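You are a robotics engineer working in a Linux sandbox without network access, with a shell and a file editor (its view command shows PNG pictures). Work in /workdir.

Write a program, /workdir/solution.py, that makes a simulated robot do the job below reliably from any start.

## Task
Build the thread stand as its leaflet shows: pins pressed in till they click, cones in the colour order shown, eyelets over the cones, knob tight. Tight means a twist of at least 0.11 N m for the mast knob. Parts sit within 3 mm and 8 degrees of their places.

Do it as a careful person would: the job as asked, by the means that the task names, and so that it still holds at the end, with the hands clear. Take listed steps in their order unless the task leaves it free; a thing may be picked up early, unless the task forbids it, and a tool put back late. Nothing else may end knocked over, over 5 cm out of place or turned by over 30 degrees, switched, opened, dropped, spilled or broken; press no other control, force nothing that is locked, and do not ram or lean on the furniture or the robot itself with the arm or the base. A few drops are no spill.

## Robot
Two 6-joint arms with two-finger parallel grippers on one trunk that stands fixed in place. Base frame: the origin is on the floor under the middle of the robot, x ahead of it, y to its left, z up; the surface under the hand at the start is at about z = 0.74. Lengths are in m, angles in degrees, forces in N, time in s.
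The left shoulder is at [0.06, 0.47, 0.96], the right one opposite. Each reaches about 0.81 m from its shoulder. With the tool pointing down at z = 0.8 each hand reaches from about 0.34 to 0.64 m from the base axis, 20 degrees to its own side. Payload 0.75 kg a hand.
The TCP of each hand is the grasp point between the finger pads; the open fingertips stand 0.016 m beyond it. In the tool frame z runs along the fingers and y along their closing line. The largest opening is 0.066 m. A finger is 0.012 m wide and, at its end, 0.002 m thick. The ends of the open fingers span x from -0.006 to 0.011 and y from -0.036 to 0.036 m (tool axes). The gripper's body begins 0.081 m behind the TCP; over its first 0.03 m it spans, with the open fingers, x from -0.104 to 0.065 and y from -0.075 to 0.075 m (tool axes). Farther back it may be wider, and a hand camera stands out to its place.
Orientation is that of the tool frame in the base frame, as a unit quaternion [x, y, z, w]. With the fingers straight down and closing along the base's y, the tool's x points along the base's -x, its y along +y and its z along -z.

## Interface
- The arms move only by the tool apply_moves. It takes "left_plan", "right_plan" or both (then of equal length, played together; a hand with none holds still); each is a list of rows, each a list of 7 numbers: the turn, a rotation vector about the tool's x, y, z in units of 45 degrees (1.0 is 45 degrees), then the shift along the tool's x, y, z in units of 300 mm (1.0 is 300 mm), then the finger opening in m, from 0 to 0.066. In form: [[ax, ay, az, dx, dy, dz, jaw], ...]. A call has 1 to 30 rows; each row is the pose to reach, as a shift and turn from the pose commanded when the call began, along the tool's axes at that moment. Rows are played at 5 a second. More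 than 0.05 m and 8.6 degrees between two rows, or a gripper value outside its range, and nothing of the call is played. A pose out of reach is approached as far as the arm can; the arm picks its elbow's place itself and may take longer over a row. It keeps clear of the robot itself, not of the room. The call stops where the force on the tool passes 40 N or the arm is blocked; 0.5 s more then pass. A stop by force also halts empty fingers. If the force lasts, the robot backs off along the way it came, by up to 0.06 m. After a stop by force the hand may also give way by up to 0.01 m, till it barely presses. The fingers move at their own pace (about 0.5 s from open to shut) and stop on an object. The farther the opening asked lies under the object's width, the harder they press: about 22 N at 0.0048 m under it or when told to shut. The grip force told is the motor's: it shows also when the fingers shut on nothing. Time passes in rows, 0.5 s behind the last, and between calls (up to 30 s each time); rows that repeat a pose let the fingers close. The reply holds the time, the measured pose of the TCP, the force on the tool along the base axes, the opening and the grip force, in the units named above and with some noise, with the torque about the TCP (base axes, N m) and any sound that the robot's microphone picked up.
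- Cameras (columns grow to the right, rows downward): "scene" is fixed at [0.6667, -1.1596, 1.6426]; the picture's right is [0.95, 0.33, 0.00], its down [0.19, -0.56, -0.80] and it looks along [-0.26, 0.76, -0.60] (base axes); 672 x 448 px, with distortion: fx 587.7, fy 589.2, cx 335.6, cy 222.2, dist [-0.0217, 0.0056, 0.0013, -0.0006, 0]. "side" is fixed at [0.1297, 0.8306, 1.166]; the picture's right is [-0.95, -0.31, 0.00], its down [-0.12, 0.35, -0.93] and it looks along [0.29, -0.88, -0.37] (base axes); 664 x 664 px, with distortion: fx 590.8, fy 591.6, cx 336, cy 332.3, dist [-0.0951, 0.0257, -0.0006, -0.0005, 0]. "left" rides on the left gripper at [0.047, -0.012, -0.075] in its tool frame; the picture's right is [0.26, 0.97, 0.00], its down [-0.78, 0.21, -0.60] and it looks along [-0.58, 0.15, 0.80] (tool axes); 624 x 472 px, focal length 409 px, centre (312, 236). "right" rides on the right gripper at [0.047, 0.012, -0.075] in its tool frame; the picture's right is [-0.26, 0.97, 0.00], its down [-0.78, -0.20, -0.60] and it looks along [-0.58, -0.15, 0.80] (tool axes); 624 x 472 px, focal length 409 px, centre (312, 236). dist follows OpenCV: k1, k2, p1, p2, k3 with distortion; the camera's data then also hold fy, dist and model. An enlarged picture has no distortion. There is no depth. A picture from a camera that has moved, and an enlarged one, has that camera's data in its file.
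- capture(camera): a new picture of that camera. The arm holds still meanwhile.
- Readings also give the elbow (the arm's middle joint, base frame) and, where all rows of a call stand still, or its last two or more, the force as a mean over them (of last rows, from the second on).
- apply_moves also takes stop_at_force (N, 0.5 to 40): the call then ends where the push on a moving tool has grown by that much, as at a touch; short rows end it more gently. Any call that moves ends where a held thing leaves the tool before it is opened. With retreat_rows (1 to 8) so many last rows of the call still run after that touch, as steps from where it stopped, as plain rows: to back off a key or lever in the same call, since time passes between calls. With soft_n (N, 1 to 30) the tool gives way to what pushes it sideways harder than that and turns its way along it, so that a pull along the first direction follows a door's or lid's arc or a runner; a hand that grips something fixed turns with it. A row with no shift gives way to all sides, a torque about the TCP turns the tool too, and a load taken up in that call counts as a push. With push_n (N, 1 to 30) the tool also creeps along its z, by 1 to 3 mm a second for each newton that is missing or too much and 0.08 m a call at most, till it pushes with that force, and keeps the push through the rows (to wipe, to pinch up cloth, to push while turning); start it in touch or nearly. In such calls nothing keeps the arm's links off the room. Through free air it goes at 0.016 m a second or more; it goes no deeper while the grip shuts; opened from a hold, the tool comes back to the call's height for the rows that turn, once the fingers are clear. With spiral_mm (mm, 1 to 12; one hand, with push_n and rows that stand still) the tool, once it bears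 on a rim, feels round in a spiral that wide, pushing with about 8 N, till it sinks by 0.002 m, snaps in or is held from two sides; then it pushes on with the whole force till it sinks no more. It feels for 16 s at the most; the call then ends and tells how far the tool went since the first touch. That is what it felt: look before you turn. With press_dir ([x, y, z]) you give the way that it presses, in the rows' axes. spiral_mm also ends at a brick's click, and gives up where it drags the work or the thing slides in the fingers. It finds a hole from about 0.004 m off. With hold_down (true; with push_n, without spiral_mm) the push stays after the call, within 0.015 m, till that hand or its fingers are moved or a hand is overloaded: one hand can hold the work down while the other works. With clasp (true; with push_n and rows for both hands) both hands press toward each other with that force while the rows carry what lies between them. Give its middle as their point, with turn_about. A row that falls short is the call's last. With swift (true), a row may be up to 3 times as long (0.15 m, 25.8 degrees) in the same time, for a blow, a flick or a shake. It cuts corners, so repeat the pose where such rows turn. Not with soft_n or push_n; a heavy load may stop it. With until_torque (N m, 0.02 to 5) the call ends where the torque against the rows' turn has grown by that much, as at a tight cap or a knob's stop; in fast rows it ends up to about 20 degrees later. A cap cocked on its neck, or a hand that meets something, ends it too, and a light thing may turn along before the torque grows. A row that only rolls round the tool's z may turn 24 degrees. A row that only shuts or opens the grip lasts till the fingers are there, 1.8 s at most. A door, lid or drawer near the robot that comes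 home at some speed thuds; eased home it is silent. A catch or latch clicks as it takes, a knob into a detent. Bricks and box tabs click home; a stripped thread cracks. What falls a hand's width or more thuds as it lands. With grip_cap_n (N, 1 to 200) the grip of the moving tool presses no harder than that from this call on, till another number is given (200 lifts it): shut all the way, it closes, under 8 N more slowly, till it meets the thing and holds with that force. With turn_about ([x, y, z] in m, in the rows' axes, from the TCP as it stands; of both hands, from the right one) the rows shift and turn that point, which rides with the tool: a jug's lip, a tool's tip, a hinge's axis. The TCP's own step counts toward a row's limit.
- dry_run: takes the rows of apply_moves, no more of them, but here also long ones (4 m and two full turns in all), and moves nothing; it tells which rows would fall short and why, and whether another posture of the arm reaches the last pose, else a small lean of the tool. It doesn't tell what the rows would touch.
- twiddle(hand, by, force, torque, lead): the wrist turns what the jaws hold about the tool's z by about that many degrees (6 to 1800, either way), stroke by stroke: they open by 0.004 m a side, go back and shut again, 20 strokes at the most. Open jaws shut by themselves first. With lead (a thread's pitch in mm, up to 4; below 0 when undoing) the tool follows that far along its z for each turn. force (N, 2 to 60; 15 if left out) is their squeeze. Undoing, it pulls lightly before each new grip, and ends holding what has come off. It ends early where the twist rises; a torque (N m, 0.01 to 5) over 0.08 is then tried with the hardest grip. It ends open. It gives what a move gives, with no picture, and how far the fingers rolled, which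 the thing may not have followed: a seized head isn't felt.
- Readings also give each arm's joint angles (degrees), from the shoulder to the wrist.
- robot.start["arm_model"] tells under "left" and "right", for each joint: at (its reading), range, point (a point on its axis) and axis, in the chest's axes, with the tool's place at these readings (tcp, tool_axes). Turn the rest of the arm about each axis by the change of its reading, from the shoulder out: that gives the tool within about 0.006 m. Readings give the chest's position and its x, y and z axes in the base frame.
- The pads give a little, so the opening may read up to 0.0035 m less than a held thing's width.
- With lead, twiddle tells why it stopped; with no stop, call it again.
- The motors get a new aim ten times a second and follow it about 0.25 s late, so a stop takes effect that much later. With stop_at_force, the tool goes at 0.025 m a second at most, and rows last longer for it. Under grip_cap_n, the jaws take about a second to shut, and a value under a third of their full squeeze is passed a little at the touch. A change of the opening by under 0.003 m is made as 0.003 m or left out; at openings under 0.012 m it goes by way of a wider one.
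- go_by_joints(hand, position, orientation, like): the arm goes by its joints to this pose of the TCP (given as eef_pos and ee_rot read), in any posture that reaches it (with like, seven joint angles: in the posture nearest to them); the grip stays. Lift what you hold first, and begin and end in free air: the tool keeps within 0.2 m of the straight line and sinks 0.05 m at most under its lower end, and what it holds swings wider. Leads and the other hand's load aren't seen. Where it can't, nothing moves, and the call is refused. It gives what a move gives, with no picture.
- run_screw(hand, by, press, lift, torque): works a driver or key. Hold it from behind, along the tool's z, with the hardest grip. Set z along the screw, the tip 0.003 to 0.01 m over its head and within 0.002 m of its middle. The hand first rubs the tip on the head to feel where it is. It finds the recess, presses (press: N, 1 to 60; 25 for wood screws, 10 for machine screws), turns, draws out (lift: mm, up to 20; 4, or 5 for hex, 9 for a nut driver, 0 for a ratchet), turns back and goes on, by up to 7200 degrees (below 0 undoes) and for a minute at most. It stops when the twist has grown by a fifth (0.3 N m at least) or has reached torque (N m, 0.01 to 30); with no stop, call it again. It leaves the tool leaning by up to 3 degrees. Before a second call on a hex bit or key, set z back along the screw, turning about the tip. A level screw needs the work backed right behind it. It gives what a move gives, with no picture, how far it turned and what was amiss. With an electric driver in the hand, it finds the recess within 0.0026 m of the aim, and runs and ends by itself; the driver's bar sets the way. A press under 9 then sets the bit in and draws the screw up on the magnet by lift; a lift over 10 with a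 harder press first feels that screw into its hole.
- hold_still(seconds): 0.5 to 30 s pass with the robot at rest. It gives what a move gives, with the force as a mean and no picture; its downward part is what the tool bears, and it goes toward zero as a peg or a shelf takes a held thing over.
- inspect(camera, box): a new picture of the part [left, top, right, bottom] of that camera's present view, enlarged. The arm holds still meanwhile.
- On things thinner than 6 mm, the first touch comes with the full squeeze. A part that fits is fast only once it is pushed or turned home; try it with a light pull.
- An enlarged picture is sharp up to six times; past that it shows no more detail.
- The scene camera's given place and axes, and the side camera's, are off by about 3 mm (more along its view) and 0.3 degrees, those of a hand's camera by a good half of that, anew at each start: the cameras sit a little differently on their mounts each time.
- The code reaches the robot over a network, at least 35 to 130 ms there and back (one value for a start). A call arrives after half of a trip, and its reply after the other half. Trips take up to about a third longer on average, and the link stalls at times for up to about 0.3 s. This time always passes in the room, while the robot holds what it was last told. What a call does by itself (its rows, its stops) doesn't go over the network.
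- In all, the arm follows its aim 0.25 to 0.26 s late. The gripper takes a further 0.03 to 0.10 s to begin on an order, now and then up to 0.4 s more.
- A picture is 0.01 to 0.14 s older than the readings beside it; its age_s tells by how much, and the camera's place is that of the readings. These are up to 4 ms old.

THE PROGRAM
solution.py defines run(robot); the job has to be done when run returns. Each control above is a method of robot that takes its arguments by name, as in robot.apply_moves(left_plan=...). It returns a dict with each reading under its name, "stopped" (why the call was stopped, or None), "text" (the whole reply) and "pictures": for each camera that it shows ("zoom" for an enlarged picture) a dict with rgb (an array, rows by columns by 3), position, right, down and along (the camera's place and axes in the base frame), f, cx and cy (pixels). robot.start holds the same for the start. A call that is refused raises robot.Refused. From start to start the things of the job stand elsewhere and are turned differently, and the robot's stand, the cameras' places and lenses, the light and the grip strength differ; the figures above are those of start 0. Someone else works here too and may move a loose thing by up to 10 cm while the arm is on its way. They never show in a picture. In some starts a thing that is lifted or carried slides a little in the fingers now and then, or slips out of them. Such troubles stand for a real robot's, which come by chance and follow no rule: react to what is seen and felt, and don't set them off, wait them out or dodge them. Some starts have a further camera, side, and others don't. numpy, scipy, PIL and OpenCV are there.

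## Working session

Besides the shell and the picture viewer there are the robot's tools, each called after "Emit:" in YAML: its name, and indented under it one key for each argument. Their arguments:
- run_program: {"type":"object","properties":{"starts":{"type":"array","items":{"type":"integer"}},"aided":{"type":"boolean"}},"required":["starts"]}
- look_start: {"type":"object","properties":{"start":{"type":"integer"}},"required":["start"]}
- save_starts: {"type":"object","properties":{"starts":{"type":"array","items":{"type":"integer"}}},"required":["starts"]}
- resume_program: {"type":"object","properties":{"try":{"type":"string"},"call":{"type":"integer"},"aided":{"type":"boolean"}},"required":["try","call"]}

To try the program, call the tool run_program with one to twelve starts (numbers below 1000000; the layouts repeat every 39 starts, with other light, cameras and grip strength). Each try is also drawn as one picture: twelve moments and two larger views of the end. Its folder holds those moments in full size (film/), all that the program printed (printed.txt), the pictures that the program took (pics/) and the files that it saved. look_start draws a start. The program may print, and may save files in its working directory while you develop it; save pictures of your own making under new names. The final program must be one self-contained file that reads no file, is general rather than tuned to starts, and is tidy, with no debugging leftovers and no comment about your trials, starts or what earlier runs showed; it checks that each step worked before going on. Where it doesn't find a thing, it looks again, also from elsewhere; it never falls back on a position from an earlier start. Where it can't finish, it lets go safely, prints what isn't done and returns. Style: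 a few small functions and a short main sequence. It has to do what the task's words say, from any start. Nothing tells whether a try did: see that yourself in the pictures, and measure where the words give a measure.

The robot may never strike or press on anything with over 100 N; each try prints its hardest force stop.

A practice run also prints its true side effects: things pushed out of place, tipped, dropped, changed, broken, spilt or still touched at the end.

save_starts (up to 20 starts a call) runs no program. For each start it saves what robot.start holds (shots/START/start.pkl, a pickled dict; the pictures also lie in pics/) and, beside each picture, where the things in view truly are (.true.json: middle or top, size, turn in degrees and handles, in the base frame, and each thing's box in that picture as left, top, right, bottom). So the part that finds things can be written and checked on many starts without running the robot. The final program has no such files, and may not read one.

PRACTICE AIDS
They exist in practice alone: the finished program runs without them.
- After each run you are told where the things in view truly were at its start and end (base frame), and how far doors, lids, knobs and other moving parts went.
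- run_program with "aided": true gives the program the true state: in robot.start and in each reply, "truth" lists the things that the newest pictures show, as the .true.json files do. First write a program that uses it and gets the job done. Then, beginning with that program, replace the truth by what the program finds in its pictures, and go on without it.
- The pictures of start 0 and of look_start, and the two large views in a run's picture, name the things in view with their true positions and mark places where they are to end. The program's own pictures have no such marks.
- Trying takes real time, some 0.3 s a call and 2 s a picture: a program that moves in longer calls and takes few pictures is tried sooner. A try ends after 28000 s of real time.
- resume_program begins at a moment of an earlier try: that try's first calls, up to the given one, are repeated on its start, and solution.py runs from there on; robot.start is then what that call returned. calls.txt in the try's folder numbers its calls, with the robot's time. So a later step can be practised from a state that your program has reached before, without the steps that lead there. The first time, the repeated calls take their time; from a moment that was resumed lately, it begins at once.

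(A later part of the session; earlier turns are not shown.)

```bash
cd /workdir && cat src/i_job.py && cat src/f_cell.py
```

```text
# -------------------------------------------------------------------- knob

KNOB_HOLDS = np.array([pose for pose, _ in grips((4, 0, 8), (41, 48, 54))])
BAR_LEVEL, KNOB_LEVEL, THREAD = 200, 212, 6


def sweep(knob):
    """The arm, and its tool poses round the knob's axis, that give the longest clockwise stroke."""
    turns, sweeps = HANDLING[KNOB].turns, []
    for arm in knob.cell.arms:
        for hold, costs in zip(KNOB_HOLDS, rate(arm, knob, shift(knob.point()), .01, KNOB_HOLDS, skip=[knob])):
            for first in range(len(turns)):
                order = first - np.arange(len(turns))
                sweeps.append((arm, turns[order[:np.isfinite(costs[order]).argmin()][1:-2]] @ hold))
    return max(sweeps, key=lambda way: len(way[1]))


def swing_to(arm, knob, tools, first, half=.04):
    """Swings the open fingers round the knob to one of the tool poses, and measures the knob there."""
    now = norm(tools[:, :3, :3] - arm.pose()[:3, :3], axis=(1, 2)).argmin()
    way = np.linspace(now, first - 1, abs(now - first + 1) + 1).round().astype(int)
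    q = solve(arm.root(), shift(knob.point()) @ tools)
    arm.follow((q[way], .9), (q[[first]], .1))
    knob.loosen((.2, .2, .4, .2, .2, 0))
    look([arm], knob, knob.point(), half)


def wind(arm, knob, tools, squeeze, **limit):
    """Takes the knob at the first tool pose, turns it through the others and lets go; tells whether it resisted."""
    start = shift(knob.point()) @ tools[0]
    if norm((start - arm.pose())[:3, 3]) > 2 * MM:
        arm.settle(start, (1.2 * MM, 2 * MM))
    arm.grip(0, grip_cap_n=squeeze)
    SHOW(arm, 'wind from', start)  # dev
    axis = knob.point() + ((arm.pose() - start)[2, 3] - 1.5 * MM) * Z
    turned = arm.follow((solve(arm.root(), shift(axis) @ tools), .6 if limit else 1), free=False, **limit)
    SHOW(arm, f'wound {limit} h {(knob.local()[2, 3] / MM - KNOB_LEVEL):.1f} skew {skew(knob.cell) / DEG:.1f}', shift(axis) @ tools[-1])  # dev
    arm.grip(opening(knob, .016))
    return not turned


def skew(cell):
    return heading((inv(cell.base.pose()) @ cell.bar.pose())[:3, 0])


def screw_down(arm, knob, tools):
    """Runs the knob down with a light grip, then turns it with a hard one until it has resisted twice."""
    strokes, stops = 90 / (len(tools) - 2), 0
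    for _ in range(int(.9 * THREAD * strokes)):
        swing_to(arm, knob, tools, 1)
        wind(arm, knob, tools[1:], 12)
    for _ in range(int(THREAD * strokes)):
        swing_to(arm, knob, tools, 1)
        resisted = wind(arm, knob, tools[1:9] if stops else tools[1:], 200, until_torque=.19 if stops else .1)
        stops = (stops + 1) * resisted
        if stops > 1 and knob.local()[2, 3] < (KNOB_LEVEL + 3) * MM:
            return
    raise Trouble('the knob does not get tight')


def tighten(knob):
    """Screws the knob tight, then eases the bar, which it drags along, back over the cones."""
    arm, tools = sweep(knob)
    if len(tools) < 7:
        raise Trouble('no room to turn the knob')
    arm.jaw = opening(knob, .016)
    go(arm, shift(knob.point()) @ tools[0] @ shift(-.05 * Z))
    look([arm], knob, knob.point(), .04)
    arm.slide(shift(knob.point()) @ tools[0], .3)
    screw_down(arm, knob, tools)
    for _ in range(3):
        swing_to(arm, knob, tools, 4, .12)
        if abs(error := skew(knob.cell)) < 1.5 * DEG:
            break
        wind(arm, knob, spin(2, np.linspace(0, -.7 * error, 4)) @ tools[4], 5, until_torque=.05)
    print('SKEW', error / DEG, 'h', knob.local()[2, 3] / MM - KNOB_LEVEL)  # dev
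    arm.slide(arm.pose() @ shift(-.05 * Z), .5)


# --------------------------------------------------------------------- job

def read_colours(cell, views):
    """Sorts the cones from left to right, as in the leaflet's drawing of the stand from above."""
    rings = (np.outer(-74 - 34.5 * np.arange(4), Y)[:, None] + 38 * Z + 7 * np.roll(around(16), 1, 1)) * MM
    if np.isnan(inks := tones_on(views, cell.leaflet, rings)).any():
        raise Trouble('the colour order cannot be read')
    cell.cones = max(permutations(cell.cones), key=lambda cones: (inks * [cone.shape.paint for cone in cones]).sum())
    print('Colour order:', ', '.join(cone.name for cone in cell.cones))


def steps(cell):
    """The leaflet's steps: the things to choose from, and the seat. What they would wall in is moved out first."""
    base, mast, order = cell.base, cell.mast, (1, 2, 0, 3)
    for thing in (cell.bobbin, cell.knob):
        if (np.abs(thing.point() - base.point((80, 0, 0)))[:2] < (.12, .22)).all() and (way := aside(thing)):
            yield [thing], way.seat
    for y in ROW:
        yield cell.pins, Seat(base, (0, y, 3.6), 18.4, 7, 1.5, DRAWN_IN, clicks=True)
    pins = sorted(cell.pins, key=lambda pin: -pin.point()[1])
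    for k in order:
        yield cell.pads, Seat(pins[k], (0, 0, 18.4), 85, 45, 1)
    for k in order:
        yield cell.holders, Seat(pins[k], (0, 0, 26.4), 77, 30, 1)
    yield [cell.bobbin], Seat(base, PEG, 18, 10, .5)
    yield [mast], Seat(base, SOCKET - 18 * Z, 18, 1, 1.5, CORNER_FIRST)
    for k in order:
        yield [cell.cones[k]], Seat(pins[k], (0, 0, 26.4), 77, 3, 2)
    yield [cell.bar], Seat(mast, (0, 0, BAR_LEVEL), 24, 2, .5)
    yield [cell.knob], Seat(mast, (0, 0, KNOB_LEVEL + THREAD), THREAD, 1, .7)


def stand_clear(cell):
    """Sets down what a hand still holds and takes both hands away."""
    for arm in cell.arms:
        with suppress(Trouble, cell.robot.Refused):
            if arm.held and (way := aside(arm.held)):
                put(arm, way.thing, way.seat)
        with suppress(Trouble, cell.robot.Refused):
            arm.grip(max(arm.jaw, arm.gap + .01))
            park(arm)


def run(robot):
    cell = Cell(robot)
    try:
        read_colours(cell, survey(cell))
        for things, seat in steps(cell):
            install(things, seat)
        tighten(cell.knob)
        print('The thread stand is built.')
    except Exception as trouble:
        CRASH(trouble)  # dev
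        left = [thing.name for thing in cell.loose if not thing.placed]
        print(f'Stopped: {trouble}. Not done:', ', '.join(left + ['tightening the knob']))
    stand_clear(cell)


# -------------------------------------------------------------------- cell

class Cell:
    """The two arms and all that is known of the things before them."""

    def __init__(self, robot):
        self.robot, self.belief, self.things, self.random = robot, Belief(), [], np.random.default_rng(0)
        self.arms = left, right = Arm(self, 'left'), Arm(self, 'right')
        left.other, right.other = right, left
        self.base, self.rack = Thing(self, 'base', BASE), Thing(self, 'rack', RACK)
        self.leaflet, self.mast = Thing(self, 'leaflet', LEAFLET), Thing(self, 'mast', MAST)
        self.pins, self.pads, self.holders = ([Thing(self, name, shape) for _ in HOLES] for name, shape in
                                              [('pin', PIN), ('felt pad', PAD), ('cone holder', HOLDER)])
        self.cones = [Thing(self, f'{colour} cone', shape) for colour, shape in CONES.items()]
        self.bobbin, self.bar = Thing(self, 'bobbin', BOBBIN), Thing(self, 'guide bar', BAR)
        self.knob = Thing(self, 'knob', KNOB)
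        self.parts, self.rest = list(self.things), Thing(self, 'the rest', UNSEEN)
        self.loose = self.parts[3:]
        self.rest.suppose(shift(TABLE * Z), 0)
        self.caution = np.repeat([2 * MM, .5 * DEG], 3)

    def room(self, points, but):
        """How far these points lie from all other things that are known."""
        return np.min([thing.distance(points) for thing in self.parts if thing is not but], 0)

    def vacant(self, points, but):
        """The room that there is on the table under these points."""
        return self.room(points * (X + Y) + (TABLE + 5 * MM) * Z, but)


def is_itself(thing, views):
    """Whether a thing, as it is thought to lie, isn't mistaken for another of its form."""
    if thing in thing.cell.cones:
        core = (np.linspace(25, 85, 7)[:, None, None] * Z + around(4) * 8).reshape(1, -1, 3) * MM
        return norm((tones_on(views, thing, core)[0] - thing.shape.paint)[1:]) < .25
    if thing.shape in RODS and not thing.parent:
        core = carry(thing.pose(), np.outer(np.linspace(.2, 1.8, 9), thing.shape.middle * MM))
        return min(thing.cell.room(core, thing).min(), core[:, 2].min() - TABLE, thing.cell.leaflet.distance(core).mean() - .008) > 0
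    twins = [other for other in thing.cell.parts if other.shape is thing.shape and other is not thing]
    return all(twin.distance(thing.point(thing.shape.middle)) > 0 for twin in twins)


def adopt(thing, views, poses, sigmas, least=.5, parent=None):
    """Takes for a thing the pose that the pictures bear out best; tells whether any is good enough."""
    belief, outcomes = thing.belief, [(.15, thing.origin, thing.parent, thing.belief.x, thing.belief.cov)]
    for pose in poses:
        belief.x, belief.cov = outcomes[0][3].copy(), outcomes[0][4].copy()
        thing.suppose(pose, sigmas, parent)
        counts = np.array([view.count(thing) for view in views])
        order = np.argsort(-counts * thing.cell.random.uniform(.6, 1, len(views)))[:(counts > .4 * counts.max()).sum()]
        shares = np.array([measure(views[k], thing, least) for k in order])
        if is_itself(thing, views):
            outcomes.append(((np.maximum(shares, .25) - least).sum(), thing.origin, parent, belief.x, belief.cov))
    best = max(outcomes, key=lambda outcome: outcome[0])
    ADOPT(thing, outcomes)  # dev
    _, thing.origin, thing.parent, belief.x, belief.cov = best
    return best is not outcomes[0]


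def identify(thing, views, poses, sigmas, least=.5):
    """Adopts a pose for a loose thing; tries the bar, whose eyelets look alike, some eyelets farther along as well."""
    if (found := adopt(thing, views, poses, sigmas, least)) and thing.shape is BAR:
        steps = np.arange(-3, 4) * (ROW[0] - ROW[1]) * MM
        adopt(thing, views, thing.pose() @ shift(np.outer(steps, Y)), (2, 2, .2, .1, .1, 1), least)
    return found


def seek(things, views, middle, reach):
    """Finds like things that stand on the table within reach of a point."""
    cell, shape = things[0].cell, things[0].shape
    poses, slack = sightings(cell, views, shape, middle, reach)[1], 4 + 70 * shape.span * (not shape.round)
    for thing in things:
        poses = [pose for pose in poses if cell.vacant(pose[None, :3, 3], thing) > 5 * MM]
        tried = poses[:4] + [pose @ spin(2, np.pi) for pose in poses[:2] if not shape.round]
        identify(thing, views, tried, (slack, slack, .2, .05, .05, 5 * (not shape.round)))


def seek_block(thing, views, near, reach):
    """Finds the base or the rack within reach of a pose, facing the same way as that."""
    flip = shift(2 * thing.shape.bulk[0, 0] * X) @ spin(2, np.pi)
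    poses = sightings(thing.cell, views, thing.shape, near[:3, 3], reach)[1][:5]
    poses = [pose if pose[:3, 0] @ near[:3, 0] > 0 else pose @ flip for pose in poses]
    return adopt(thing, views, poses, (25, 25, .2, .02, .02, 4), .6)


# ------------------------------------------------------------------ survey

OUTLOOKS = [(.44, 60, -15, -50), (.5, 30, 5, 50), (.37, 60, -15, 25), (.3, 50, -15, 25), (.44, 30, -5, -50),
            (.22, 40, -15, -25), (.44, -20, -15, 50), (.3, -10, -5, 25), (.22, 0, -15, 0)]


def outlook(arm, reach, azimuth, tilt, turn):
    inward = -np.sign(arm.shoulder[1]) * DEG
    return pointing((shift(arm.shoulder) @ spin(2, azimuth * inward) @ [reach, 0, .11, 1])[:3],
                    (azimuth + turn) * inward, tilt * DEG)


def park(arm):
    tool = outlook(arm, *OUTLOOKS[-1])
    if norm(tool - arm.pose()) > .1:
        go(arm, tool)


def park_both(first):
    with suppress(Trouble):
        park(first)
    park(first.other)
    park(first)


def look_round(arm, variety):
    """Pictures from high over an arm's half of the table."""
    views = []
    for spot in OUTLOOKS:
        with suppress(Trouble):
            go(arm, outlook(arm, *(spot + variety * arm.cell.random.uniform(-1, 1, 4) * [.03, 8, 5, 25])))
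            views.append(arm.snap())
    return views


def find_leaflet(cell, views):
    poses = [cell.base.pose() @ shift([x, y, .005]) @ spin(1, 30 * DEG) for x in (.12, .16) for y in (-.09, -.03, .03, .09)]
    return adopt(cell.leaflet, views, poses, (15, 20, 1, .1, .3, 4))


def find_rods(cell, views):
    """Finds the mast at one end of the rack, and so the pins beside it."""
    ends = [cell.rack.pose() @ spin(2, turn) for turn in (0, np.pi)]
    if not adopt(cell.mast, views, [end @ shift([0, -.1, .004]) for end in ends], (1, 1, .3, .5, .5, 1.5), .35, cell.rack):
        return False
    end = min(ends, key=lambda end: (inv(end) @ cell.mast.pose())[1, 3])
    for k, pin in enumerate(cell.pins):
        pin.suppose(end @ shift([0, .1 - .05 * k, .004]), (.7, .7, .3, .7, .7, 0), cell.rack)
    for rod in cell.pins + [cell.mast]:
        rod.seat = Seat(cell.rack, 0 * Z, 29.5, turned=rod.local())
    return True


def recognise(cell, views, reach):
    """Looks in the pictures for all that is not yet known; gives the names of what is still missing."""
    if not (cell.base.known or seek_block(cell.base, views, shift(.47 * X), (.2, .25))):
        return ['base']
    if not cell.leaflet.known:
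        find_leaflet(cell, views)
    for kind in [cell.holders, [cell.bar], [cell.rack], *([cone] for cone in cell.cones), cell.pads, [cell.knob], [cell.bobbin]]:
        if unknown := [thing for thing in kind if not thing.known]:
            seek(unknown, views, cell.base.point((30, 0, 0)), reach)
    if cell.rack.known and not cell.mast.known:
        find_rods(cell, views)
    return [thing.name for thing in cell.things if not thing.known]


def refine(cell, views):
    """Measures all things once more, now without the caution that keeps an early misfit from misleading the belief."""
    cell.caution, flat = 0 * cell.caution, cell.pads + cell.holders + [cell.bar]
    for thing in flat + [cell.base, cell.rack, cell.leaflet, cell.knob, cell.bobbin, *cell.cones, cell.mast]:
        for view in sorted(views, key=lambda view: -view.count(thing))[:9]:
            measure(view, thing, .6)


def survey(cell):
    park(cell.arms[1])
    views = []
    for variety in (0, 1, 1):
        for arm in cell.arms:
            views += look_round(arm, variety)
            if not variety:
                calibrate(arm, [view for view in views if view.arm is arm])
        if not (missing := recognise(cell, views, (.3, .6)) and recognise(cell, views, (.36, .78))):
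            refine(cell, views)
            cell.rest.shape = SURROUNDINGS
            cell.rest.suppose(cell.base.pose(), 0)
            return views
        print('missing', missing)  # dev
    raise Trouble('not found: ' + ', '.join(missing))
```

```bash
cd /workdir && cat src/c_vision.py
```

```text
# ------------------------------------------------------------------ vision

TONES = np.array([[1, 3, 0], [1, -3, 3], [1, 0, -3]], np.float32) / 3
SIZE_ERROR = .2 * MM


def camera_pose(picture):
    pose = shift(picture['position'])
    pose[:3, :3] = Rotation.from_matrix(np.transpose([picture[k] for k in ('right', 'down', 'along')])).as_matrix()
    return pose


class Thing:
    """A part whose pose is estimated: in the room, on another thing or in a hand."""

    def __init__(self, cell, name, shape):
        self.cell, self.belief, self.name, self.shape = cell, cell.belief, name, shape
        self.slots, self.origin, self.parent = cell.belief.add(np.zeros(6)), shift(-Z), None
        self.seat, self.placed, self.ends_unknown = None, False, False
        cell.things.append(self)

    def suppose(self, pose, sigmas, parent=None):
        """Starts afresh from a pose that may be off by so many mm and degrees along its parent's axes."""
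        self.origin, self.parent = (inv(parent.pose()) @ pose if parent else pose), parent
        self.belief.fade(self.slots, np.repeat([MM, DEG], 3) * sigmas)

    def loosen(self, sigmas):
        """Allows for a move by so many mm and degrees since the thing was last seen."""
        self.belief.cov[self.slots, self.slots] += (np.repeat([MM, DEG], 3) * sigmas) ** 2

    @property
    def known(self):
        return self.origin[2, 3] > -1

    @property
    def squash(self):
        """The share of its width that a felt pad keeps between the fingers."""
        return min((self.parent.gap + .4 * MM) / .0574, 1) if self.shape is PAD and isinstance(self.parent, Arm) else 1

    def ancestry(self):
        """The places in the belief on which the pose depends."""
        return np.r_[self.slots, self.parent.ancestry()] if self.parent else self.slots

    def local(self, x=None):
        pivot = FINGERTIP if isinstance(self.parent, Arm) else self.origin[:3, 3]
        return shift(pivot) @ twist((self.belief.x if x is None else x)[self.slots]) @ shift(-pivot) @ self.origin

    def pose(self, x=None):
        return self.parent.pose(x) @ self.local(x) if self.parent else self.local(x)

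    def point(self, at=(0, 0, 0)):
        return carry(self.pose(), np.array([at]) * MM)[0]

    def distance(self, points):
        return self.shape.distance(carry(inv(self.pose()), np.atleast_2d(points)))


class View:
    """A picture of a hand camera."""

    def __init__(self, arm, picture):
        self.arm, self.rgb = arm, picture['rgb']
        self.image = cv2.GaussianBlur(self.rgb.astype(np.float32), (0, 0), .8)
        self.f, self.centre = picture['f'], np.array([picture['cx'], picture['cy']]) - .5
        self.size = np.array(self.rgb.shape[1::-1])
        self.q, self.gap = solve(arm.read_root, camera_pose(picture) @ inv(arm.read_mount)), arm.gap
        self.other_hand = body(arm.other, arm.other.joints(), arm.other.gap, loaded=False)
        self.mask_fingers()

    def mask_fingers(self):
        self.clear = np.ones(self.rgb.shape[:2], np.uint8)
        for side, part in product((-1, 1), (FINGER, CARRIAGE)):
            corners = self.pixels(carry(inv(self.arm.mount()), (part + Y * self.gap / 2) * [1, side, 1]))
            cv2.fillConvexPoly(self.clear, cv2.convexHull(np.clip(corners, -2e4, 2e4).astype(np.int32)), 0)
        self.clear = cv2.erode(self.clear, np.ones((3, 3), np.uint8), iterations=int(self.f / 100))

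    def camera(self, x=None):
        return self.arm.pose(x, self.q) @ self.arm.mount(x)

    def pixels(self, points):
        return points[..., :2] / np.maximum(points[..., 2:], 2 * MM) * self.f + self.centre

    def enlarged(self, point, half):
        """A new picture of the part that reaches so far round a point."""
        at = carry(inv(self.camera()), point[None])[0]
        size = self.size * np.clip(2 * half * self.f / abs(at[2]) / self.size[1], 1 / 6, .99)
        corner = np.clip(self.pixels(at) - size / 2, 0, self.size - size - .01)
        return self.arm.snap([*corner, *(corner + size)])

    def sample(self, image, uv):
        flat = uv.astype(np.float32).reshape(-1, max(uv.shape[-2], 1), 2)
        values = cv2.remap(image, flat, None, cv2.INTER_LINEAR) if flat.size else np.zeros(0)
        return values.reshape(uv.shape[:-1] + image.shape[2:])

    def tones(self, uv):
        """Lightness and two hues at these pixels, against those of the table."""
        return np.log(self.sample(self.image, uv) + 6) @ TONES - self.arm.table_tone

    @cached_property
    def streaks(self):
        """How clearly something thin stands out at each pixel; negative at known things and at the blocks' rims."""
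        cell, grey, disc = self.arm.cell, np.log(self.image.mean(-1) + 6), np.ones((13, 13), np.uint8)
        thin = cv2.morphologyEx(grey, cv2.MORPH_CLOSE, disc) - cv2.morphologyEx(grey, cv2.MORPH_OPEN, disc)
        (uv, spots), known = self.on_level(TABLE), 1 - self.clear
        taken = ~in_sight(cell, self.camera()[:3, 3], spots, self.other_hand, [cell.base, cell.rack])
        taken |= (cell.rest.distance(spots) < .04) | (carry(inv(cell.rest.pose()), spots)[:, 0] < TABLE_EDGE)
        taken |= np.min([thing.distance(spots) for thing in cell.parts[2:]], 0) < .012
        for block, share in product([cell.base, cell.rack], (0, 1, 2)):
            level = block.shape.bulk[0, 2]
            spots = self.on_level(TABLE + share * level)[1] * (X + Y) + (TABLE + level) * Z
            taken |= np.abs(block.distance(spots)) < 4 * MM
        known[uv[taken, 1], uv[taken, 0]] = 1
        return np.where(cv2.dilate(known, disc[:7, :7]), np.float32(-1), np.clip(thin / .2 - .3, 0, 1))

    def on_level(self, z):
        """A grid of the picture's clear pixels, and where their rays meet a level."""
        camera, uv = self.camera(), np.argwhere(self.clear[::4, ::4])[:, ::-1] * 4
        rays = (uv - self.centre) / self.f @ camera[:3, :2].T + camera[:3, 2]
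        return uv, camera[:3, 3] + rays * (z - camera[2, 3]) / np.minimum(rays[:, 2:], -.01)

    def shows(self, points, but=()):
        """Which points, in the camera's frame, are in the picture with nothing known before them."""
        uv, camera = self.pixels(points), self.camera()
        seen = (self.sample(self.clear, uv) > 0) & ((uv > 3) & (uv < self.size - 4)).all(1)
        seen[seen] = in_sight(self.arm.cell, camera[:3, 3], carry(camera, points[seen]), self.other_hand, but)
        return seen

    def count(self, thing):
        return len(self.edges(thing, inv(self.camera()) @ thing.pose())[0])

    def edges(self, thing, pose):
        """A thing's edge points in view: in its own frame, in pixels, their normals and their tints."""
        place, along, outward, tint = thing.shape.outline(inv(pose)[:3, 3])
        place = place * [1, thing.squash, 1]
        uv, ahead, outside = (self.pixels(carry(pose, place + 1e-4 * step)) for step in (0, along, outward))
        normal = unit(ahead - uv) @ [[0, 1], [-1, 0]]
        normal *= np.sign(((outside - uv) * normal).sum(1))[:, None]
        seen = np.flatnonzero(((uv > 0) & (uv < self.size)).all(1))
        seen = seen[::len(seen) // 300 + 1]
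        seen = seen[self.shows(carry(pose, place[seen]), [thing])]
        return place[seen], uv[seen], normal[seen], tint[seen]


def in_sight(cell, eye, points, balls, but=()):
    """Which points an eye sees past some balls and the known things."""
    rays, centres = unit(points - eye), balls[0] - eye
    along = np.clip(rays @ centres.T, 0, norm(points - eye, axis=1)[:, None])
    seen = ((centres ** 2).sum(1) - 2 * along * (rays @ centres.T) + along ** 2 > (1.15 * balls[1]) ** 2).all(1)
    for thing in cell.parts:
        if thing not in but and thing.known and seen.any():
            back = inv(thing.pose())
            seen[seen] = ~thing.shape.hides(carry(back, eye[None])[0], carry(back, points[seen]))
    return seen


def tones_on(views, thing, groups):
    """The tones of groups of points on a thing, as the pictures show them."""
    tones = np.ma.masked_all((len(views), groups.size // 3, 3))
    for view, tone in zip(views, tones):
        points = carry(inv(view.camera()) @ thing.pose(), groups.reshape(-1, 3))
        seen = view.shows(points, [thing])
        tone[seen] = view.tones(view.pixels(points[seen]))
    return np.ma.median(tones.reshape(-1, *groups.shape), (0, 2)).filled(np.nan)


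def contrast(change, tint):
    return np.where(tint.any(-1), (change * tint).sum(-1), norm(change, axis=-1) / 3 ** .5)


def rough_fit(view, thing, pose, root):
    """Tries poses over the likely range; returns the best, in standard deviations, and the step in pixels."""
    place, uv, normal, tint = (a[::len(a) // 150 + 1] for a in view.edges(thing, pose))
    moves = slopes(lambda w: view.pixels(carry(pose @ twist(root @ w), place)), np.zeros(6))
    _, spans, ways = np.linalg.svd((moves * normal[..., None]).sum(1), full_matrices=False)
    spans = 3.5 * spans[:4] / np.sqrt(len(uv) / 2)
    step = next(s for s in 1.5 * 1.15 ** np.arange(60) if np.prod(2 * np.round(spans / s) + 1) < 12000)
    trials = np.array(list(product(*(np.arange(-round(s / step), round(s / step) + 1) * step * 3.5 / s for s in spans))))
    trials = trials[norm(trials, axis=1) < 4] @ ways[:4]
    image = cv2.GaussianBlur(view.image, (0, 0), .45 * step)
    at = uv + (moves @ trials.T).transpose(2, 0, 1)
    strength = contrast(view.sample(image, at + .8 * step * normal) - view.sample(image, at - .8 * step * normal), tint)
    score = (np.tanh(strength / 12) * view.sample(view.clear, at)).mean(1) - .004 * (trials ** 2).sum(1)
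    return trials[score.argmax()], step


def nearest_edges(view, uv, normal, tint, reach):
    """For each point, how far along its normal the picture's edge lies, and how sure that is."""
    steps = np.arange(-reach - 1, reach + 2)[:, None]
    profile = sum(view.sample(view.image, (uv + k * normal @ [[0, 1], [-1, 0]])[:, None] + steps * normal[:, None])
                  for k in (-1, 0, 1)) / 3
    strength = contrast((profile[:, 2:] - profile[:, :-2]) / 2, tint[:, None])
    best = np.clip((strength * np.exp(-.7 * (steps[1:-1, 0] / reach) ** 2)).argmax(1), 1, 2 * reach - 1)
    a, b, c = (strength[np.arange(len(uv)), best + k] for k in (-1, 0, 1))
    offset = best - reach + np.clip((a - c) / 2 / np.minimum(a - 2 * b + c, -1e-6), -1, 1)
    return offset, np.clip((b - 1) / 3, 0, 1) * (b >= np.maximum(a, c))


def align(view, thing, pose, spread):
    """Fits a thing to a picture: the change of its pose, its new covariance and the share of edges met."""
    root = np.linalg.cholesky(spread)
    if len(view.edges(thing, pose)[0]) < 12:
        return None, None, 0
    w, step = rough_fit(view, thing, pose, root)
    slack = np.hypot(.5, .12 * MM * view.f / norm(pose[:3, 3]))
    for reach in np.ceil(np.geomspace(max(2.5 * step, 4 * slack), 4 * slack, 5)).astype(int):
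        place, uv, normal, tint = view.edges(thing, pose @ twist(root @ w))
        if len(uv) < 12:
            return None, None, 0
        miss, sure = nearest_edges(view, uv, normal, tint, reach)
        rates = slopes(lambda v: (view.pixels(carry(pose @ twist(root @ v), place)) * normal).sum(1), w)
        for scale in (1, .5, .3):
            weight = sure / (1 + (miss / (scale * reach)) ** 2) ** 2 / slack ** 2 * min(1, 60 / len(uv))
            certainty = rates.T @ (rates * weight[:, None]) + np.eye(6)
            change = np.linalg.solve(certainty, rates.T @ (weight * miss) - w)
            w, miss = w + change, miss - rates @ change
    met = sure * (np.abs(miss) < 3 * slack)
    TRACE(view, uv + normal * (rates @ change)[:, None], met, w)  # dev
    return root @ w, root @ inv(certainty) @ root.T, met.mean() * (norm(w) < 6)


def measure(view, thing, least=.45):
    """Corrects the belief by how a thing shows in a picture; gives the share of its edges met, if enough."""
    slots = np.union1d(view.arm.ancestry(), thing.ancestry())
    pose, jacobian, spread = thing.belief.predict(lambda x: inv(view.camera(x)) @ thing.pose(x), slots)
    zoom = np.r_[inv(pose)[:3, 3], 0 * Z] * SIZE_ERROR / max(thing.shape.girth, .012)
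    spread += np.outer(zoom, zoom) + np.diag(thing.cell.caution ** 2)
    change, after, share = align(view, thing, pose, spread)
    NOTE(thing, share, change, after, least)  # dev
    if share >= least:
        thing.belief.correct(jacobian, spread, change, after)
    return share * (share >= least)


def calibrate(arm, views):
    """Finds how a camera sits on its hand, from where it shows the open fingers, and how it shows the table."""
    view, fingers = copy(views[0]), SimpleNamespace(shape=open_fingers(), squash=1)
    view.image, view.shows = np.max([v.image for v in views], 0), lambda points, _: points[:, 2] > 0
    view.clear = np.ones_like(view.clear)
    pose, jacobian, spread = arm.belief.predict(lambda x: inv(arm.mount(x)), arm.mount_slots)
    change, after, share = align(view, fingers, pose, spread)
    fingers.name = 'fingers'; NOTE(fingers, share, change, after, .6)  # dev
    if share > .6:
        arm.belief.correct(jacobian, spread, change, after + np.diag(np.repeat([.4 * MM, .1 * DEG], 3) ** 2))
    tones = []
    for view in views:
        view.mask_fingers()
        uv, spots = view.on_level(TABLE)
        tones.append(view.tones(uv)[(np.abs(spots[:, :2] - [.44, 0]) < [.15, .55]).all(1)])
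    arm.table_tone = np.median(np.concatenate(tones), 0)


def probes(shape, rest, level, random):
    """Points inside a resting thing, on the level around it and in its holes."""
    cloud = random.uniform(shape.edges[:, 0].min(0), shape.edges[:, 0].max(0), (3000, 3))
    inside = carry(rest, cloud[shape.distance(cloud) < -2 * MM])
    cloud = random.uniform(-1, 1, (60000, 3)) * (shape.span + .02) * (X + Y)
    gap = np.min([shape.distance(carry(inv(rest), cloud + Z * z)) for z in (4 * MM, 20 * MM)], 0)
    holes = carry(rest, shape.holes) if len(shape.holes) == 7 and rest[2, 2] > .9 else np.zeros((0, 3))
    return np.r_[inside[:24], cloud[np.argsort(np.abs(gap - 5 * MM - .1 * shape.span))[:21]], holes] + level * Z


def likeness(view, shape, ground, points, spots):
    """How well a picture bears out that a thing rests at each spot (x, y, turn), and how much of it it would show."""
    back, marks = inv(view.camera()), np.zeros((2, len(spots)))
    places = spots * (X + Y) + TABLE * Z
    near = view.sample(view.clear, view.pixels(carry(back, places[:, None] + shape.span * around(5)))).any(1)
    near |= view.sample(view.clear, view.pixels(carry(back, places + points[-1, 2] * Z))) > 0
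    if near.any():
        poses = (back @ shift(places[near]) @ spin(2, spots[near, 2])).astype(np.float32)
        uv = view.pixels(carry(poses, points.astype(np.float32)))
        seen, found = view.sample(view.clear, uv), view.tones(uv)
        lights = np.sort(np.where(seen[:, 24:45], found[:, 24:45, 0], 9), 1)
        found[..., 0] -= lights[np.arange(len(uv)), seen[:, 24:45].sum(1) // 2, None]
        body = np.exp(-(((found[:, :24] - shape.paint) / ([.35, .08, .08] + .25 * np.abs(shape.paint))) ** 2).sum(-1))
        ring = np.exp(-(((found[:, 24:45] - ground.paint * (Y + Z)) / [.35, .07, .07]) ** 2).sum(-1))
        if shape in RODS:
            streaks = view.sample(view.streaks, uv)
            seen, body, ring = seen * (streaks >= 0), streaks[:, :24], (1 - streaks[:, 24:45]) ** 2
        hole = np.clip(1.5 * (np.sort(found[:, 45:-1, 0])[:, 1] - found[:, -1, 0]), .15, 1) if len(points) > 45 else 1
        shown = seen[:, :24].mean(1) * np.sqrt(seen[:, 24:45].mean(1)) * seen[:, 45:].all(1)
        marks[:, near] = (body * seen[:, :24]).mean(1) * np.sqrt((ring * seen[:, 24:45]).mean(1)) * hole * (shown > 0), shown
    return marks


def sightings(cell, views, shape, middle, reach, tilt=0, ground=TABLETOP):
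    """Scores and poses, best first, for a thing of this shape that rests on some ground within reach of a point."""
    def score(spots):
        borne_out, shown = sum(likeness(view, shape, ground, points, spots) for view in views)
        return borne_out / (shown + .5)

    rest, level = shape.resting(tilt), 2 * ground.bulk[0, 2]
    points, pool = probes(shape, rest, level, cell.random), np.zeros((1, 3))
    for view in views:
        spots = view.on_level(TABLE + points[-1, 2])[1]
        spots[:, 2] = cell.random.uniform(-np.pi, np.pi, len(spots))
        spots = np.r_[spots[(np.abs(spots[:, :2] - middle[:2]) < reach).all(1)], pool[:1]]
        pool = np.r_[pool, spots[np.argsort(-likeness(view, shape, ground, points, spots)[0])[:200]]]
    spots = apart(pool, score(pool), .1 * shape.span + 2 * MM)[:80]
    for size in np.geomspace(.15 * shape.span, MM, 8):
        steps = cell.random.normal(0, size, (12, len(spots), 3)) * [1, 1, 1 / shape.span]
        trials = spots + steps * (np.arange(12) > 0)[:, None, None]
        scores = score(trials.reshape(-1, 3)).reshape(12, -1)
        spots = trials[scores.argmax(0), np.arange(len(spots))]
    spots = apart(spots, scores.max(0), .02)
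    SIGHT(np.c_[score(spots), spots] if len(spots) else [])  # dev
    return score(spots), shift(spots * (X + Y) + (TABLE + level) * Z) @ spin(2, spots[:, 2]) @ rest


def apart(spots, scores, distance):
    """The spots that score, best first, without those near a better one."""
    spots = spots[np.argsort(-scores)[:(scores > .03).sum()]]
    return spots[~np.tril(cdist(spots[:, :2], spots[:, :2]) < distance, -1).any(1)]
```

```bash
cd /workdir && cat src/d_arm.py src/g_grasp.py
```

```text
# -------------------------------------------------------------------- arms

STIFFNESS = np.array([43, 380, 380, 76, 100, 10.4])
FRICTION = np.array([.26, .2, .48, .14, .13, .35]) * DEG
DRIFT = np.full(6, .04 * DEG)


def fill(low, high, radius):
    """Balls (x, y, z, radius) that fill a box given in mm."""
    rows = [np.linspace(a + radius, b - radius, int(np.ceil((b - a - 2 * radius) / (1.5 * radius))) + 1)
            for a, b in zip(low, high)]
    return np.array([[*p, radius] for p in product(*rows)]) * MM


FINGER_BALLS = np.r_[np.array([[3.7 - .08 * d + x * (3 + .15 * d), 1.3 + .29 * d, 16 - d, 1.6 + .2 * d] for x in (-1, 0, 1)
                               for d in (1.5, 5, 10, 16, 24, 34, 46, 58)]) * MM, fill((-26, 2, -74), (24, 48, -48), 13)]
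HAND_BALLS = np.r_[fill((-30, -77, -96), (30, 77, -68), 14), fill((-38, -36, -235), (34, 36, -90), 36),
                   fill((-116, -27, -131), (-36, 27, -85), 16), fill((40, -24, -92), (66, 24, -68), 11)]


class Arm:
    """One arm. Its joint angles are the true ones as far as they are known, unless called readings."""

    def __init__(self, cell, side):
        robot, belief = cell.robot, cell.belief
        self.cell, self.robot, self.belief, self.side = cell, robot, belief, side
        self.shoulder, self.read_root = SHOULDERS[side], shift(SHOULDERS[side])
        self.signs = np.array([1, 1, 1, 1, 1, 1] if side == 'right' else [-1, 1, 1, -1, 1, -1])
        self.offset_slots, self.drift_slots = belief.add(np.full(6, 1.5 * DEG)), belief.add(DRIFT)
        self.flex_slots = belief.add(np.array([0, .05, .15, .2, .3, .2]) * DEG)
        self.mount_slots = belief.add(np.repeat([2 * MM, .2 * DEG], 3))
        self.root_slots = belief.add([0, 3 * MM, 4 * MM, .25 * DEG, .25 * DEG, 0])
        self.jaw, self.clicked, self.table_tone = OPEN, False, np.zeros(3)
        self.took_at, self.mishaps = None, 0
        self.take(robot.start)
        self.read_mount = inv(self.read_pose) @ camera_pose(robot.start['pictures'][side])
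        self.aim, self.doubt = self.reading - self.sag(self.reading), np.full(6, 30.)

    def take(self, reply):
        self.reply, self.gap = reply, reply[self.side + '_finger_gap']
        self.read_pose = shift(reply[self.side + '_eef_pos'])
        self.read_pose[:3, :3] = Rotation.from_quat(reply[self.side + '_ee_rot']).as_matrix()
        q = np.delete(reply[self.side + '_joint angles'], 2) * DEG * self.signs
        poses = chain(self.read_root, q)
        self.reading = q + np.linalg.pinv(levers(poses, poses[-1][:3, 3])) @ (self.read_pose - poses[-1])[:3, 3]
        self.clicked |= 'snap' in str(reply.get('heard'))
        self.force = np.array(reply.get(self.side + '_mean force', reply[self.side + '_contact_force']))  # dev

    @property
    def held(self):
        return next((thing for thing in self.cell.parts if thing.parent is self), None)

    def ancestry(self):
        return np.arange(self.offset_slots[0], self.root_slots[-1] + 1)

    def error(self, q, x=None):
        x = self.belief.x if x is None else x
        return x[self.offset_slots] + x[self.drift_slots] + x[self.flex_slots] * weight_torques(q)

    def joints(self, x=None, reading=None):
        reading = self.reading if reading is None else reading
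        return reading + self.error(reading, x)

    def root(self, x=None):
        return self.read_root @ twist((self.belief.x if x is None else x)[self.root_slots])

    def mount(self, x=None):
        return self.read_mount @ twist((self.belief.x if x is None else x)[self.mount_slots])

    def pose(self, x=None, reading=None):
        return chain(self.root(x), self.joints(x, reading))[-1]

    def sag(self, q):
        return weight_torques(q) / STIFFNESS

    def friction(self, q):
        return FRICTION + np.abs(self.sag(q)) * [0, .43, 0, 0, 0, 0]

    def send(self, aims, **options):
        """Plays the motors' aims as rows; tells whether nothing stopped them."""
        for first in range(0, len(aims), 30):
            part = aims[first:first + 30]
            steps = untwist(inv(chain(self.read_root, self.aim)[-1]) @ chain(self.read_root, part)[-1])
            rows = np.c_[steps[:, 3:] / (45 * DEG), steps[:, :3] / .3, np.full(len(part), self.jaw)]
            before, self.aim = self.reading, part[-1].copy()
            self.take(self.robot.apply_moves(**{self.side + '_plan': rows.tolist()}, **options))
            self.belief.fade(self.drift_slots, DRIFT, np.exp(-norm(self.reading - before) / .4))
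            self.doubt += .15 + 8 * norm(self.reading - before)
            if stopped := self.reply['stopped']:
                self.aim, self.doubt = self.reading.copy(), np.full(6, 30.)
                SHOW(self, 'STOPPED')  # dev
            if (thing := self.held) and ('left the tool' in str(stopped) or self.gap < .6 * HANDLING[thing.shape].width):
                thing.suppose(thing.pose(), 0)
                raise Trouble(f'the {thing.name} slipped out')
            if stopped:
                return False
        return True

    def follow(self, *legs, push=0 * Z, free=True, **options):
        """Moves along legs of (joint angles, pace), making up for sag and friction, pushing with a force."""
        aims, start = [self.aim], self.reading
        for path, pace in legs:
            wanted = np.vstack([start, path - self.error(path - self.error(path))])
            wanted = in_rows(wanted, pace)
            ways = np.tanh(np.diff(wanted, axis=0) / (.015 * DEG))
            aims += [*(wanted[1:] - self.sag(wanted[1:]) + ways * self.friction(wanted[1:]))]
            aims, start = aims + aims[-1:] * (pace > .1), wanted[-1]
        poses = chain(self.read_root, start)
        aims = np.array(aims) + np.outer(np.arange(len(aims)) > 0, push @ levers(poses, poses[-1][:3, 3]) / STIFFNESS)
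        arrived = self.send(in_rows(aims, 1.15, thin=False)[1:], **options)
        LAG(self, wanted, ways, arrived and free)  # dev
        if arrived and free:
            self.learn(ways[-1], pace < .1)
        return arrived

    def learn(self, ways, slow):
        """Corrects where the motors are thought to aim by where the joints came to rest."""
        lag, friction = self.reading - self.sag(self.reading) - self.aim, self.friction(self.reading)
        dragged = (np.abs(ways) > .9) & slow
        surprise = np.where(dragged, lag + ways * friction, lag - np.clip(lag, -1.3 * friction, 1.3 * friction))
        gain = self.doubt / (self.doubt + 1)
        self.aim, self.doubt = self.aim + gain * surprise, np.where(dragged, gain, self.doubt)

    def line(self, goal, start=None):
        """Joint angles along the straight way to a tool pose."""
        start = self.pose() if start is None else start
        step = untwist(inv(start) @ goal)
        count = int(max(norm(step[:3]) / .01, norm(step[3:]) / (3 * DEG))) + 1
        return solve(self.root(), np.array([start @ twist(step * (k + 1) / count) for k in range(count)]))

    def slide(self, goal, pace=.6, **options):
        return self.follow((self.line(goal), pace), **options)

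    def settle(self, goal, within, at=0 * Z, tries=4, legs=()):
        """Eases down to a pose, all joints on the move, until a point of the tool is near its place or rests on something."""
        q, above = solve(self.root(), np.array([goal, shift(5 * MM * Z) @ goal]))
        run_up = above - np.where(q - above > -.02 * DEG, .35, -.35) * DEG
        miss = 0 * Z
        for _ in range(tries):
            self.follow(*legs, (run_up, .6), (np.linspace(run_up, q, 2)[1:], .075))
            before, miss, legs = miss, carry(goal - self.pose(), at[None])[0], ()
            SHOW(self, 'settle', goal)  # dev
            if norm(miss[:2]) < within[0] and abs(miss[2]) < within[1] or max(before[2], miss[2]) < -8 * MM:
                break
        if norm(miss) > .012:
            raise Trouble(f'the {self.side} hand does not get to its place')

    def grip(self, opening, **options):
        self.jaw = float(np.clip(opening, 0, OPEN))
        return self.send(np.array([self.aim]), **options)

    def snap(self, box=None):
        if box is None:
            return View(self, self.robot.capture(camera=self.side)['pictures'][self.side])
        return View(self, self.robot.inspect(camera=self.side, box=[float(v) for v in box])['pictures']['zoom'])


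def in_rows(path, pace, thin=True):
    """Spreads a path of joint angles into steps that one row may take."""
    tools = chain(np.eye(4), path)[-1]
    steps = untwist(inv(tools[:-1]) @ tools[1:])
    sizes = np.maximum.reduce([norm(steps[:, :3], axis=1) / .04, norm(steps[:, 3:], axis=1) / (7 * DEG),
                               np.abs(np.diff(path, axis=0)).max(1) / (7 * DEG)]) / pace + 1e-9
    marks = np.r_[0, np.cumsum(sizes if thin else np.ceil(sizes))]
    at = np.linspace(0, marks[-1], int(np.ceil(marks[-1])) + 1)
    return np.stack([np.interp(at, marks, column) for column in path.T], -1)


# ------------------------------------------------------------------ grasps

def grips(at, tilts, anchor=FINGERTIP, azimuth=0, cost=0):
    """Tool poses in a part's frame that bring a point of the fingers to a point given in mm, and their costs."""
    return [(pointing(np.array(at) * MM, azimuth * DEG, tilt * DEG) @ shift(4 * MM * X * (tilt < 0) - anchor),
             cost + 3 * (tilt < 0)) for tilt in tilts]


def handling(width, force, likeness, tilts, *choices):
    """A part's width in mm, its squeeze in N, the turn that leaves it the same, the tilts at which it rests, its grips."""
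    poses, costs = map(np.array, zip(*sum(choices, [])))
    turns = spin(2, np.arange(0, 360, likeness) * DEG)
    return SimpleNamespace(width=width * MM, force=force, turns=turns, tilts=tilts, grips=poses, costs=costs)


LOW_TILTS, LIFT = (12, 24, 33, 41, 48, -32), .045
HANDLING = {
    PIN: handling(8, 200, 12, [90, 73, 0], grips((0, 0, 52), (28, 37, 46, 55), FINGER_PAD), grips((0, 0, 64), (62, 70), cost=.5),
                  *(grips((0, 0, z), (62, -40, -55), cost=5) for z in (35, 80)), grips((0, 0, 92), [-75], cost=6),
                  *(grips((0, 0, z), (90, -110, -125, -140), cost=6) for z in (15, 52, 88))),
    PAD: handling(58, 5, 8, [0], grips((0, 0, 4.4), LOW_TILTS), grips((0, 0, 4.4), [54], cost=2)),
    HOLDER: handling(39, 15, 8, [0, 97.6, 180], grips((0, 0, 22), LOW_TILTS, FINGER_PAD),
                     grips((0, 0, 24), (52, 58), cost=.5), grips((0, 0, 20), (70, 85, -110, -128), FINGER_PAD, cost=3)),
    BOBBIN: handling(21, 12, 4, [0, 90], grips((0, 0, 4.4), (*LOW_TILTS, 37)), grips((0, 0, 4.4), (55, 90), cost=3)),
    MAST: handling(12, 200, 90, [90], grips((0, 0, 140), (28, 37, 46, 55), FINGER_PAD),
                   grips((0, 0, 110), (62, 70), cost=.5), grips((0, 0, 110), (50, -50, -65), cost=4),
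                   *(grips((0, 0, z), (90, 115, -65, -115), cost=7) for z in (45, 170))),
    BAR: handling(18, 200, 360, [0], *(grips((0, y, 4.6), tilts, azimuth=azimuth, cost=(y / 45) ** 2 + extra)
                                       for y in (0, -24, 24, -66, 66, -95, 95) for azimuth in (90, -90)
                                       for tilts, extra in [(LOW_TILTS, 0), ([54], 1)])),
    KNOB: handling(24, 15, 4, [0, 90], grips((0, 0, 6.5), LOW_TILTS), grips((0, 0, 8), (55, 90), cost=3)),
    **dict.fromkeys(CONES.values(), handling(45, 15, 12, [0, 94.5], grips((0, 0, 86), (*LOW_TILTS, 56), FINGER_PAD),
                                             grips((0, 0, 62), (50, 65, 85, -110), FINGER_PAD, cost=3)))}


# Ways into a seat's mouth, as steps of height in mm, lean in degrees and offset in mm.
STRAIGHT = [(3, 0, 0)]
DRAWN_IN = [(3, 0, 1.5), (-2, 0, 1.5), (-4, 0, -4)]
CORNER_FIRST = [(3, 12, 5), (-4, 12, 5), (-5, 12, -5), (-7, 0, -3)]


class Seat:
    """A place for a part on a parent thing. In mm: where, over what depth they mate and how far above it's let go."""

    def __init__(self, parent, at, depth=0, drop=0, play=3, way=STRAIGHT, turned=np.eye(4), clicks=False):
        self.parent, self.local = parent, shift(np.array(at) * MM) @ turned
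        self.depth, self.drop, self.play, self.clicks = depth * MM, drop * MM, play * MM, clicks
        self.way, self.lean = way, way[0][1]

    def pose(self, height=0.):
        return shift(height * Z) @ self.parent.pose() @ self.local

    def approach(self, arm, height, lean=0, offset=0):
        """A pose over the seat, set off away from the arm, or along the diagonal on which a square part leans."""
        pose = self.pose(height)
        way = unit(X + Y * np.sign(arm.shoulder) if self.lean else (pose[:3, 3] - arm.shoulder) * (X + Y))
        return pose @ twist(np.r_[offset * MM * way, lean * DEG * np.cross(way, Z)])


Way = namedtuple('Way', 'cost thing arm grip seat')


def opening(thing, spare):
    return min(HANDLING[thing.shape].width + spare, OPEN)


def lift(thing):
    """How far a thing has to be lifted to come free."""
    return max(LIFT, (thing.seat.pose(thing.seat.depth + .015) - thing.pose())[2, 3] if thing.seat else 0)


def rate(arm, thing, pose, rise, holds=None, spare=.016, skip=()):
    """What it costs to hold a thing at a pose, by grip and turn; infinite where the arm can't come, lift and leave."""
    ways = HANDLING[thing.shape]
    holds = ways.grips if holds is None else holds
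    tools = pose @ ways.turns @ holds[:, None]
    stops = np.stack([shift(k * rise * Z) @ tools for k in (0, .5, 1)] + [tools @ shift(-k * Z) for k in (.025, .05)], 2)
    q = solve(arm.root(), stops)
    margins = np.minimum(q - LOWEST, HIGHEST - q).min(2)
    costs = np.exp(-np.maximum(margins, 0) / (8 * DEG)) @ [1, 1, 2, 1, 1, 1] + .25 * q[:, :, 0, 3] ** 2 + .3 * tools[..., 2, 2]
    fine = (margins > 1.5 * DEG).all(-1) & (np.ptp(q, axis=2).max(-1) < 45 * DEG) & (tools[..., 2, 2] < -.2)
    if fine.any():
        gap, radii = gaps(arm, q[fine], opening(thing, spare), skip, loaded=False)
        costs[fine] += .03 * (np.maximum(1 - gap / np.minimum(3 * radii, .018), 0) ** 2).sum((1, 2))
        fine[fine] = (gap > np.minimum(.3 * radii - .5 * MM, 3 * MM)).all((1, 2))
    return np.where(fine, costs + .3, np.inf)


def rate_seat(arm, thing, seat, holds=None):
    costs = rate(arm, thing, seat.pose(seat.drop), seat.depth - seat.drop + .015, holds, .006, [thing])
    if seat.lean:
        costs += rate(arm, thing, seat.approach(arm, seat.depth, seat.lean), .015, holds, 0, [thing]) / 3
    return costs


def free_spots(thing, rest, count):
    """Some seats on the table before the base, with room round a thing that rests there."""
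    cell = thing.cell
    seats = [Seat(cell.rest, (x, y, 0), drop=7 * (thing.shape in RODS), turned=rest)
             for x in (-100, -140, -180) for y in range(-200, 201, 40)]
    outlines = carry(np.array([seat.pose() for seat in seats]), thing.shape.edges[::7, 0])
    on_table = carry(inv(cell.rest.pose()), outlines)[..., 0].min(1) > TABLE_EDGE
    room = np.minimum(cell.vacant(outlines, thing).min(1), .04) * on_table
    merit = room - .05 * np.abs(outlines[..., 1].mean(1)) + cell.random.uniform(0, .004, len(seats))
    return [seats[k] for k in np.argsort(-merit)[:count] if room[k] > .015]


def relays(thing):
    """Places where a thing may be left for the other hand or for another grip."""
    cell, shape, tipped = thing.cell, thing.shape, thing.pose()[2, 2] < .7
    holes = [Seat(cell.base, at - 13 * Z, 13, 2, 1.5, DRAWN_IN) for at in HOLES if shape is PIN]
    holes = [seat for seat in holes if min(norm(pin.point() - seat.pose()[:3, 3]) for pin in cell.pins) > .02]
    rests = [spin(2, turn * DEG) @ shape.resting(tilt) for tilt in HANDLING[shape].tilts[:(shape is not PIN) + int(tipped)]
             for turn in range(0, 360, 360 if shape.round and not tilt else 45)]
    return holes + [seat for rest in rests for seat in free_spots(thing, rest, 10 if len(rests) == 1 else 3)]


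def options(thing, seat, onward=0):
    """Ways to bring a thing to a seat."""
    for arm in thing.cell.arms:
        if thing.parent is arm:
            yield Way(rate_seat(arm, thing, seat, inv(thing.local())[None]).min() + onward, thing, arm, None, seat)
        elif not (arm.held or arm.other.held):
            costs = rate_seat(arm, thing, seat).min(1) + onward
            if np.isfinite(costs).any():
                ways = HANDLING[thing.shape]
                cannot_lay_down = thing.ends_unknown & (ways.grips[:, 2, 2] < -.55)
                costs += rate(arm, thing, thing.pose(), lift(thing)).min(1) + ways.costs + 8 * cannot_lay_down
            yield Way(costs.min(), thing, arm, costs.argmin(), seat)


def cheapest(ways):
    return min((way for way in ways if np.isfinite(way.cost)), key=lambda way: way.cost, default=None)


def aside(thing):
    """The easiest way to bring a thing to a relay, if there is one."""
    return cheapest(way for seat in relays(thing) for way in options(thing, seat))


def toward(things, goal):
    """The best way to bring one of these things to the goal, or to a relay on the way there, if there is one."""
    ways, cell = [way for thing in things for way in options(thing, goal)], goal.parent.cell
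    if all(way.cost > 4 for way in ways):
        last = [rate_seat(arm, things[0], goal).min(1) for arm in cell.arms]
        thing = min(things, key=lambda thing: norm(thing.point() - cell.base.point((-100, 0, 0))))
        for seat in relays(thing) if np.isfinite(last).any() else []:
            onward = min((rate_seat(arm, thing, seat).min(1) + cost).min() for arm, cost in zip(cell.arms, last))
            ways += options(thing, seat, min(onward, 50) + 3)
    return cheapest(ways)


def plan(things, goal):
    """The next move toward a goal: that of one of these things, or of a neighbour that stands in their way."""
    if way := toward(things, goal):
        return way
    cell, ends = goal.parent.cell, [things[0].point(), goal.pose()[:3, 3]]
    others = [other for other in cell.loose if not other.placed and other not in things]
    for other in sorted(others, key=lambda other: other.distance(ends).min())[:5]:
        cell.things.remove(other)
        without = toward(things, goal)
        cell.things.append(other)
        if without and (way := aside(other)):
            return way
    raise Trouble(f'no way to bring the {things[0].name} to its place')
```

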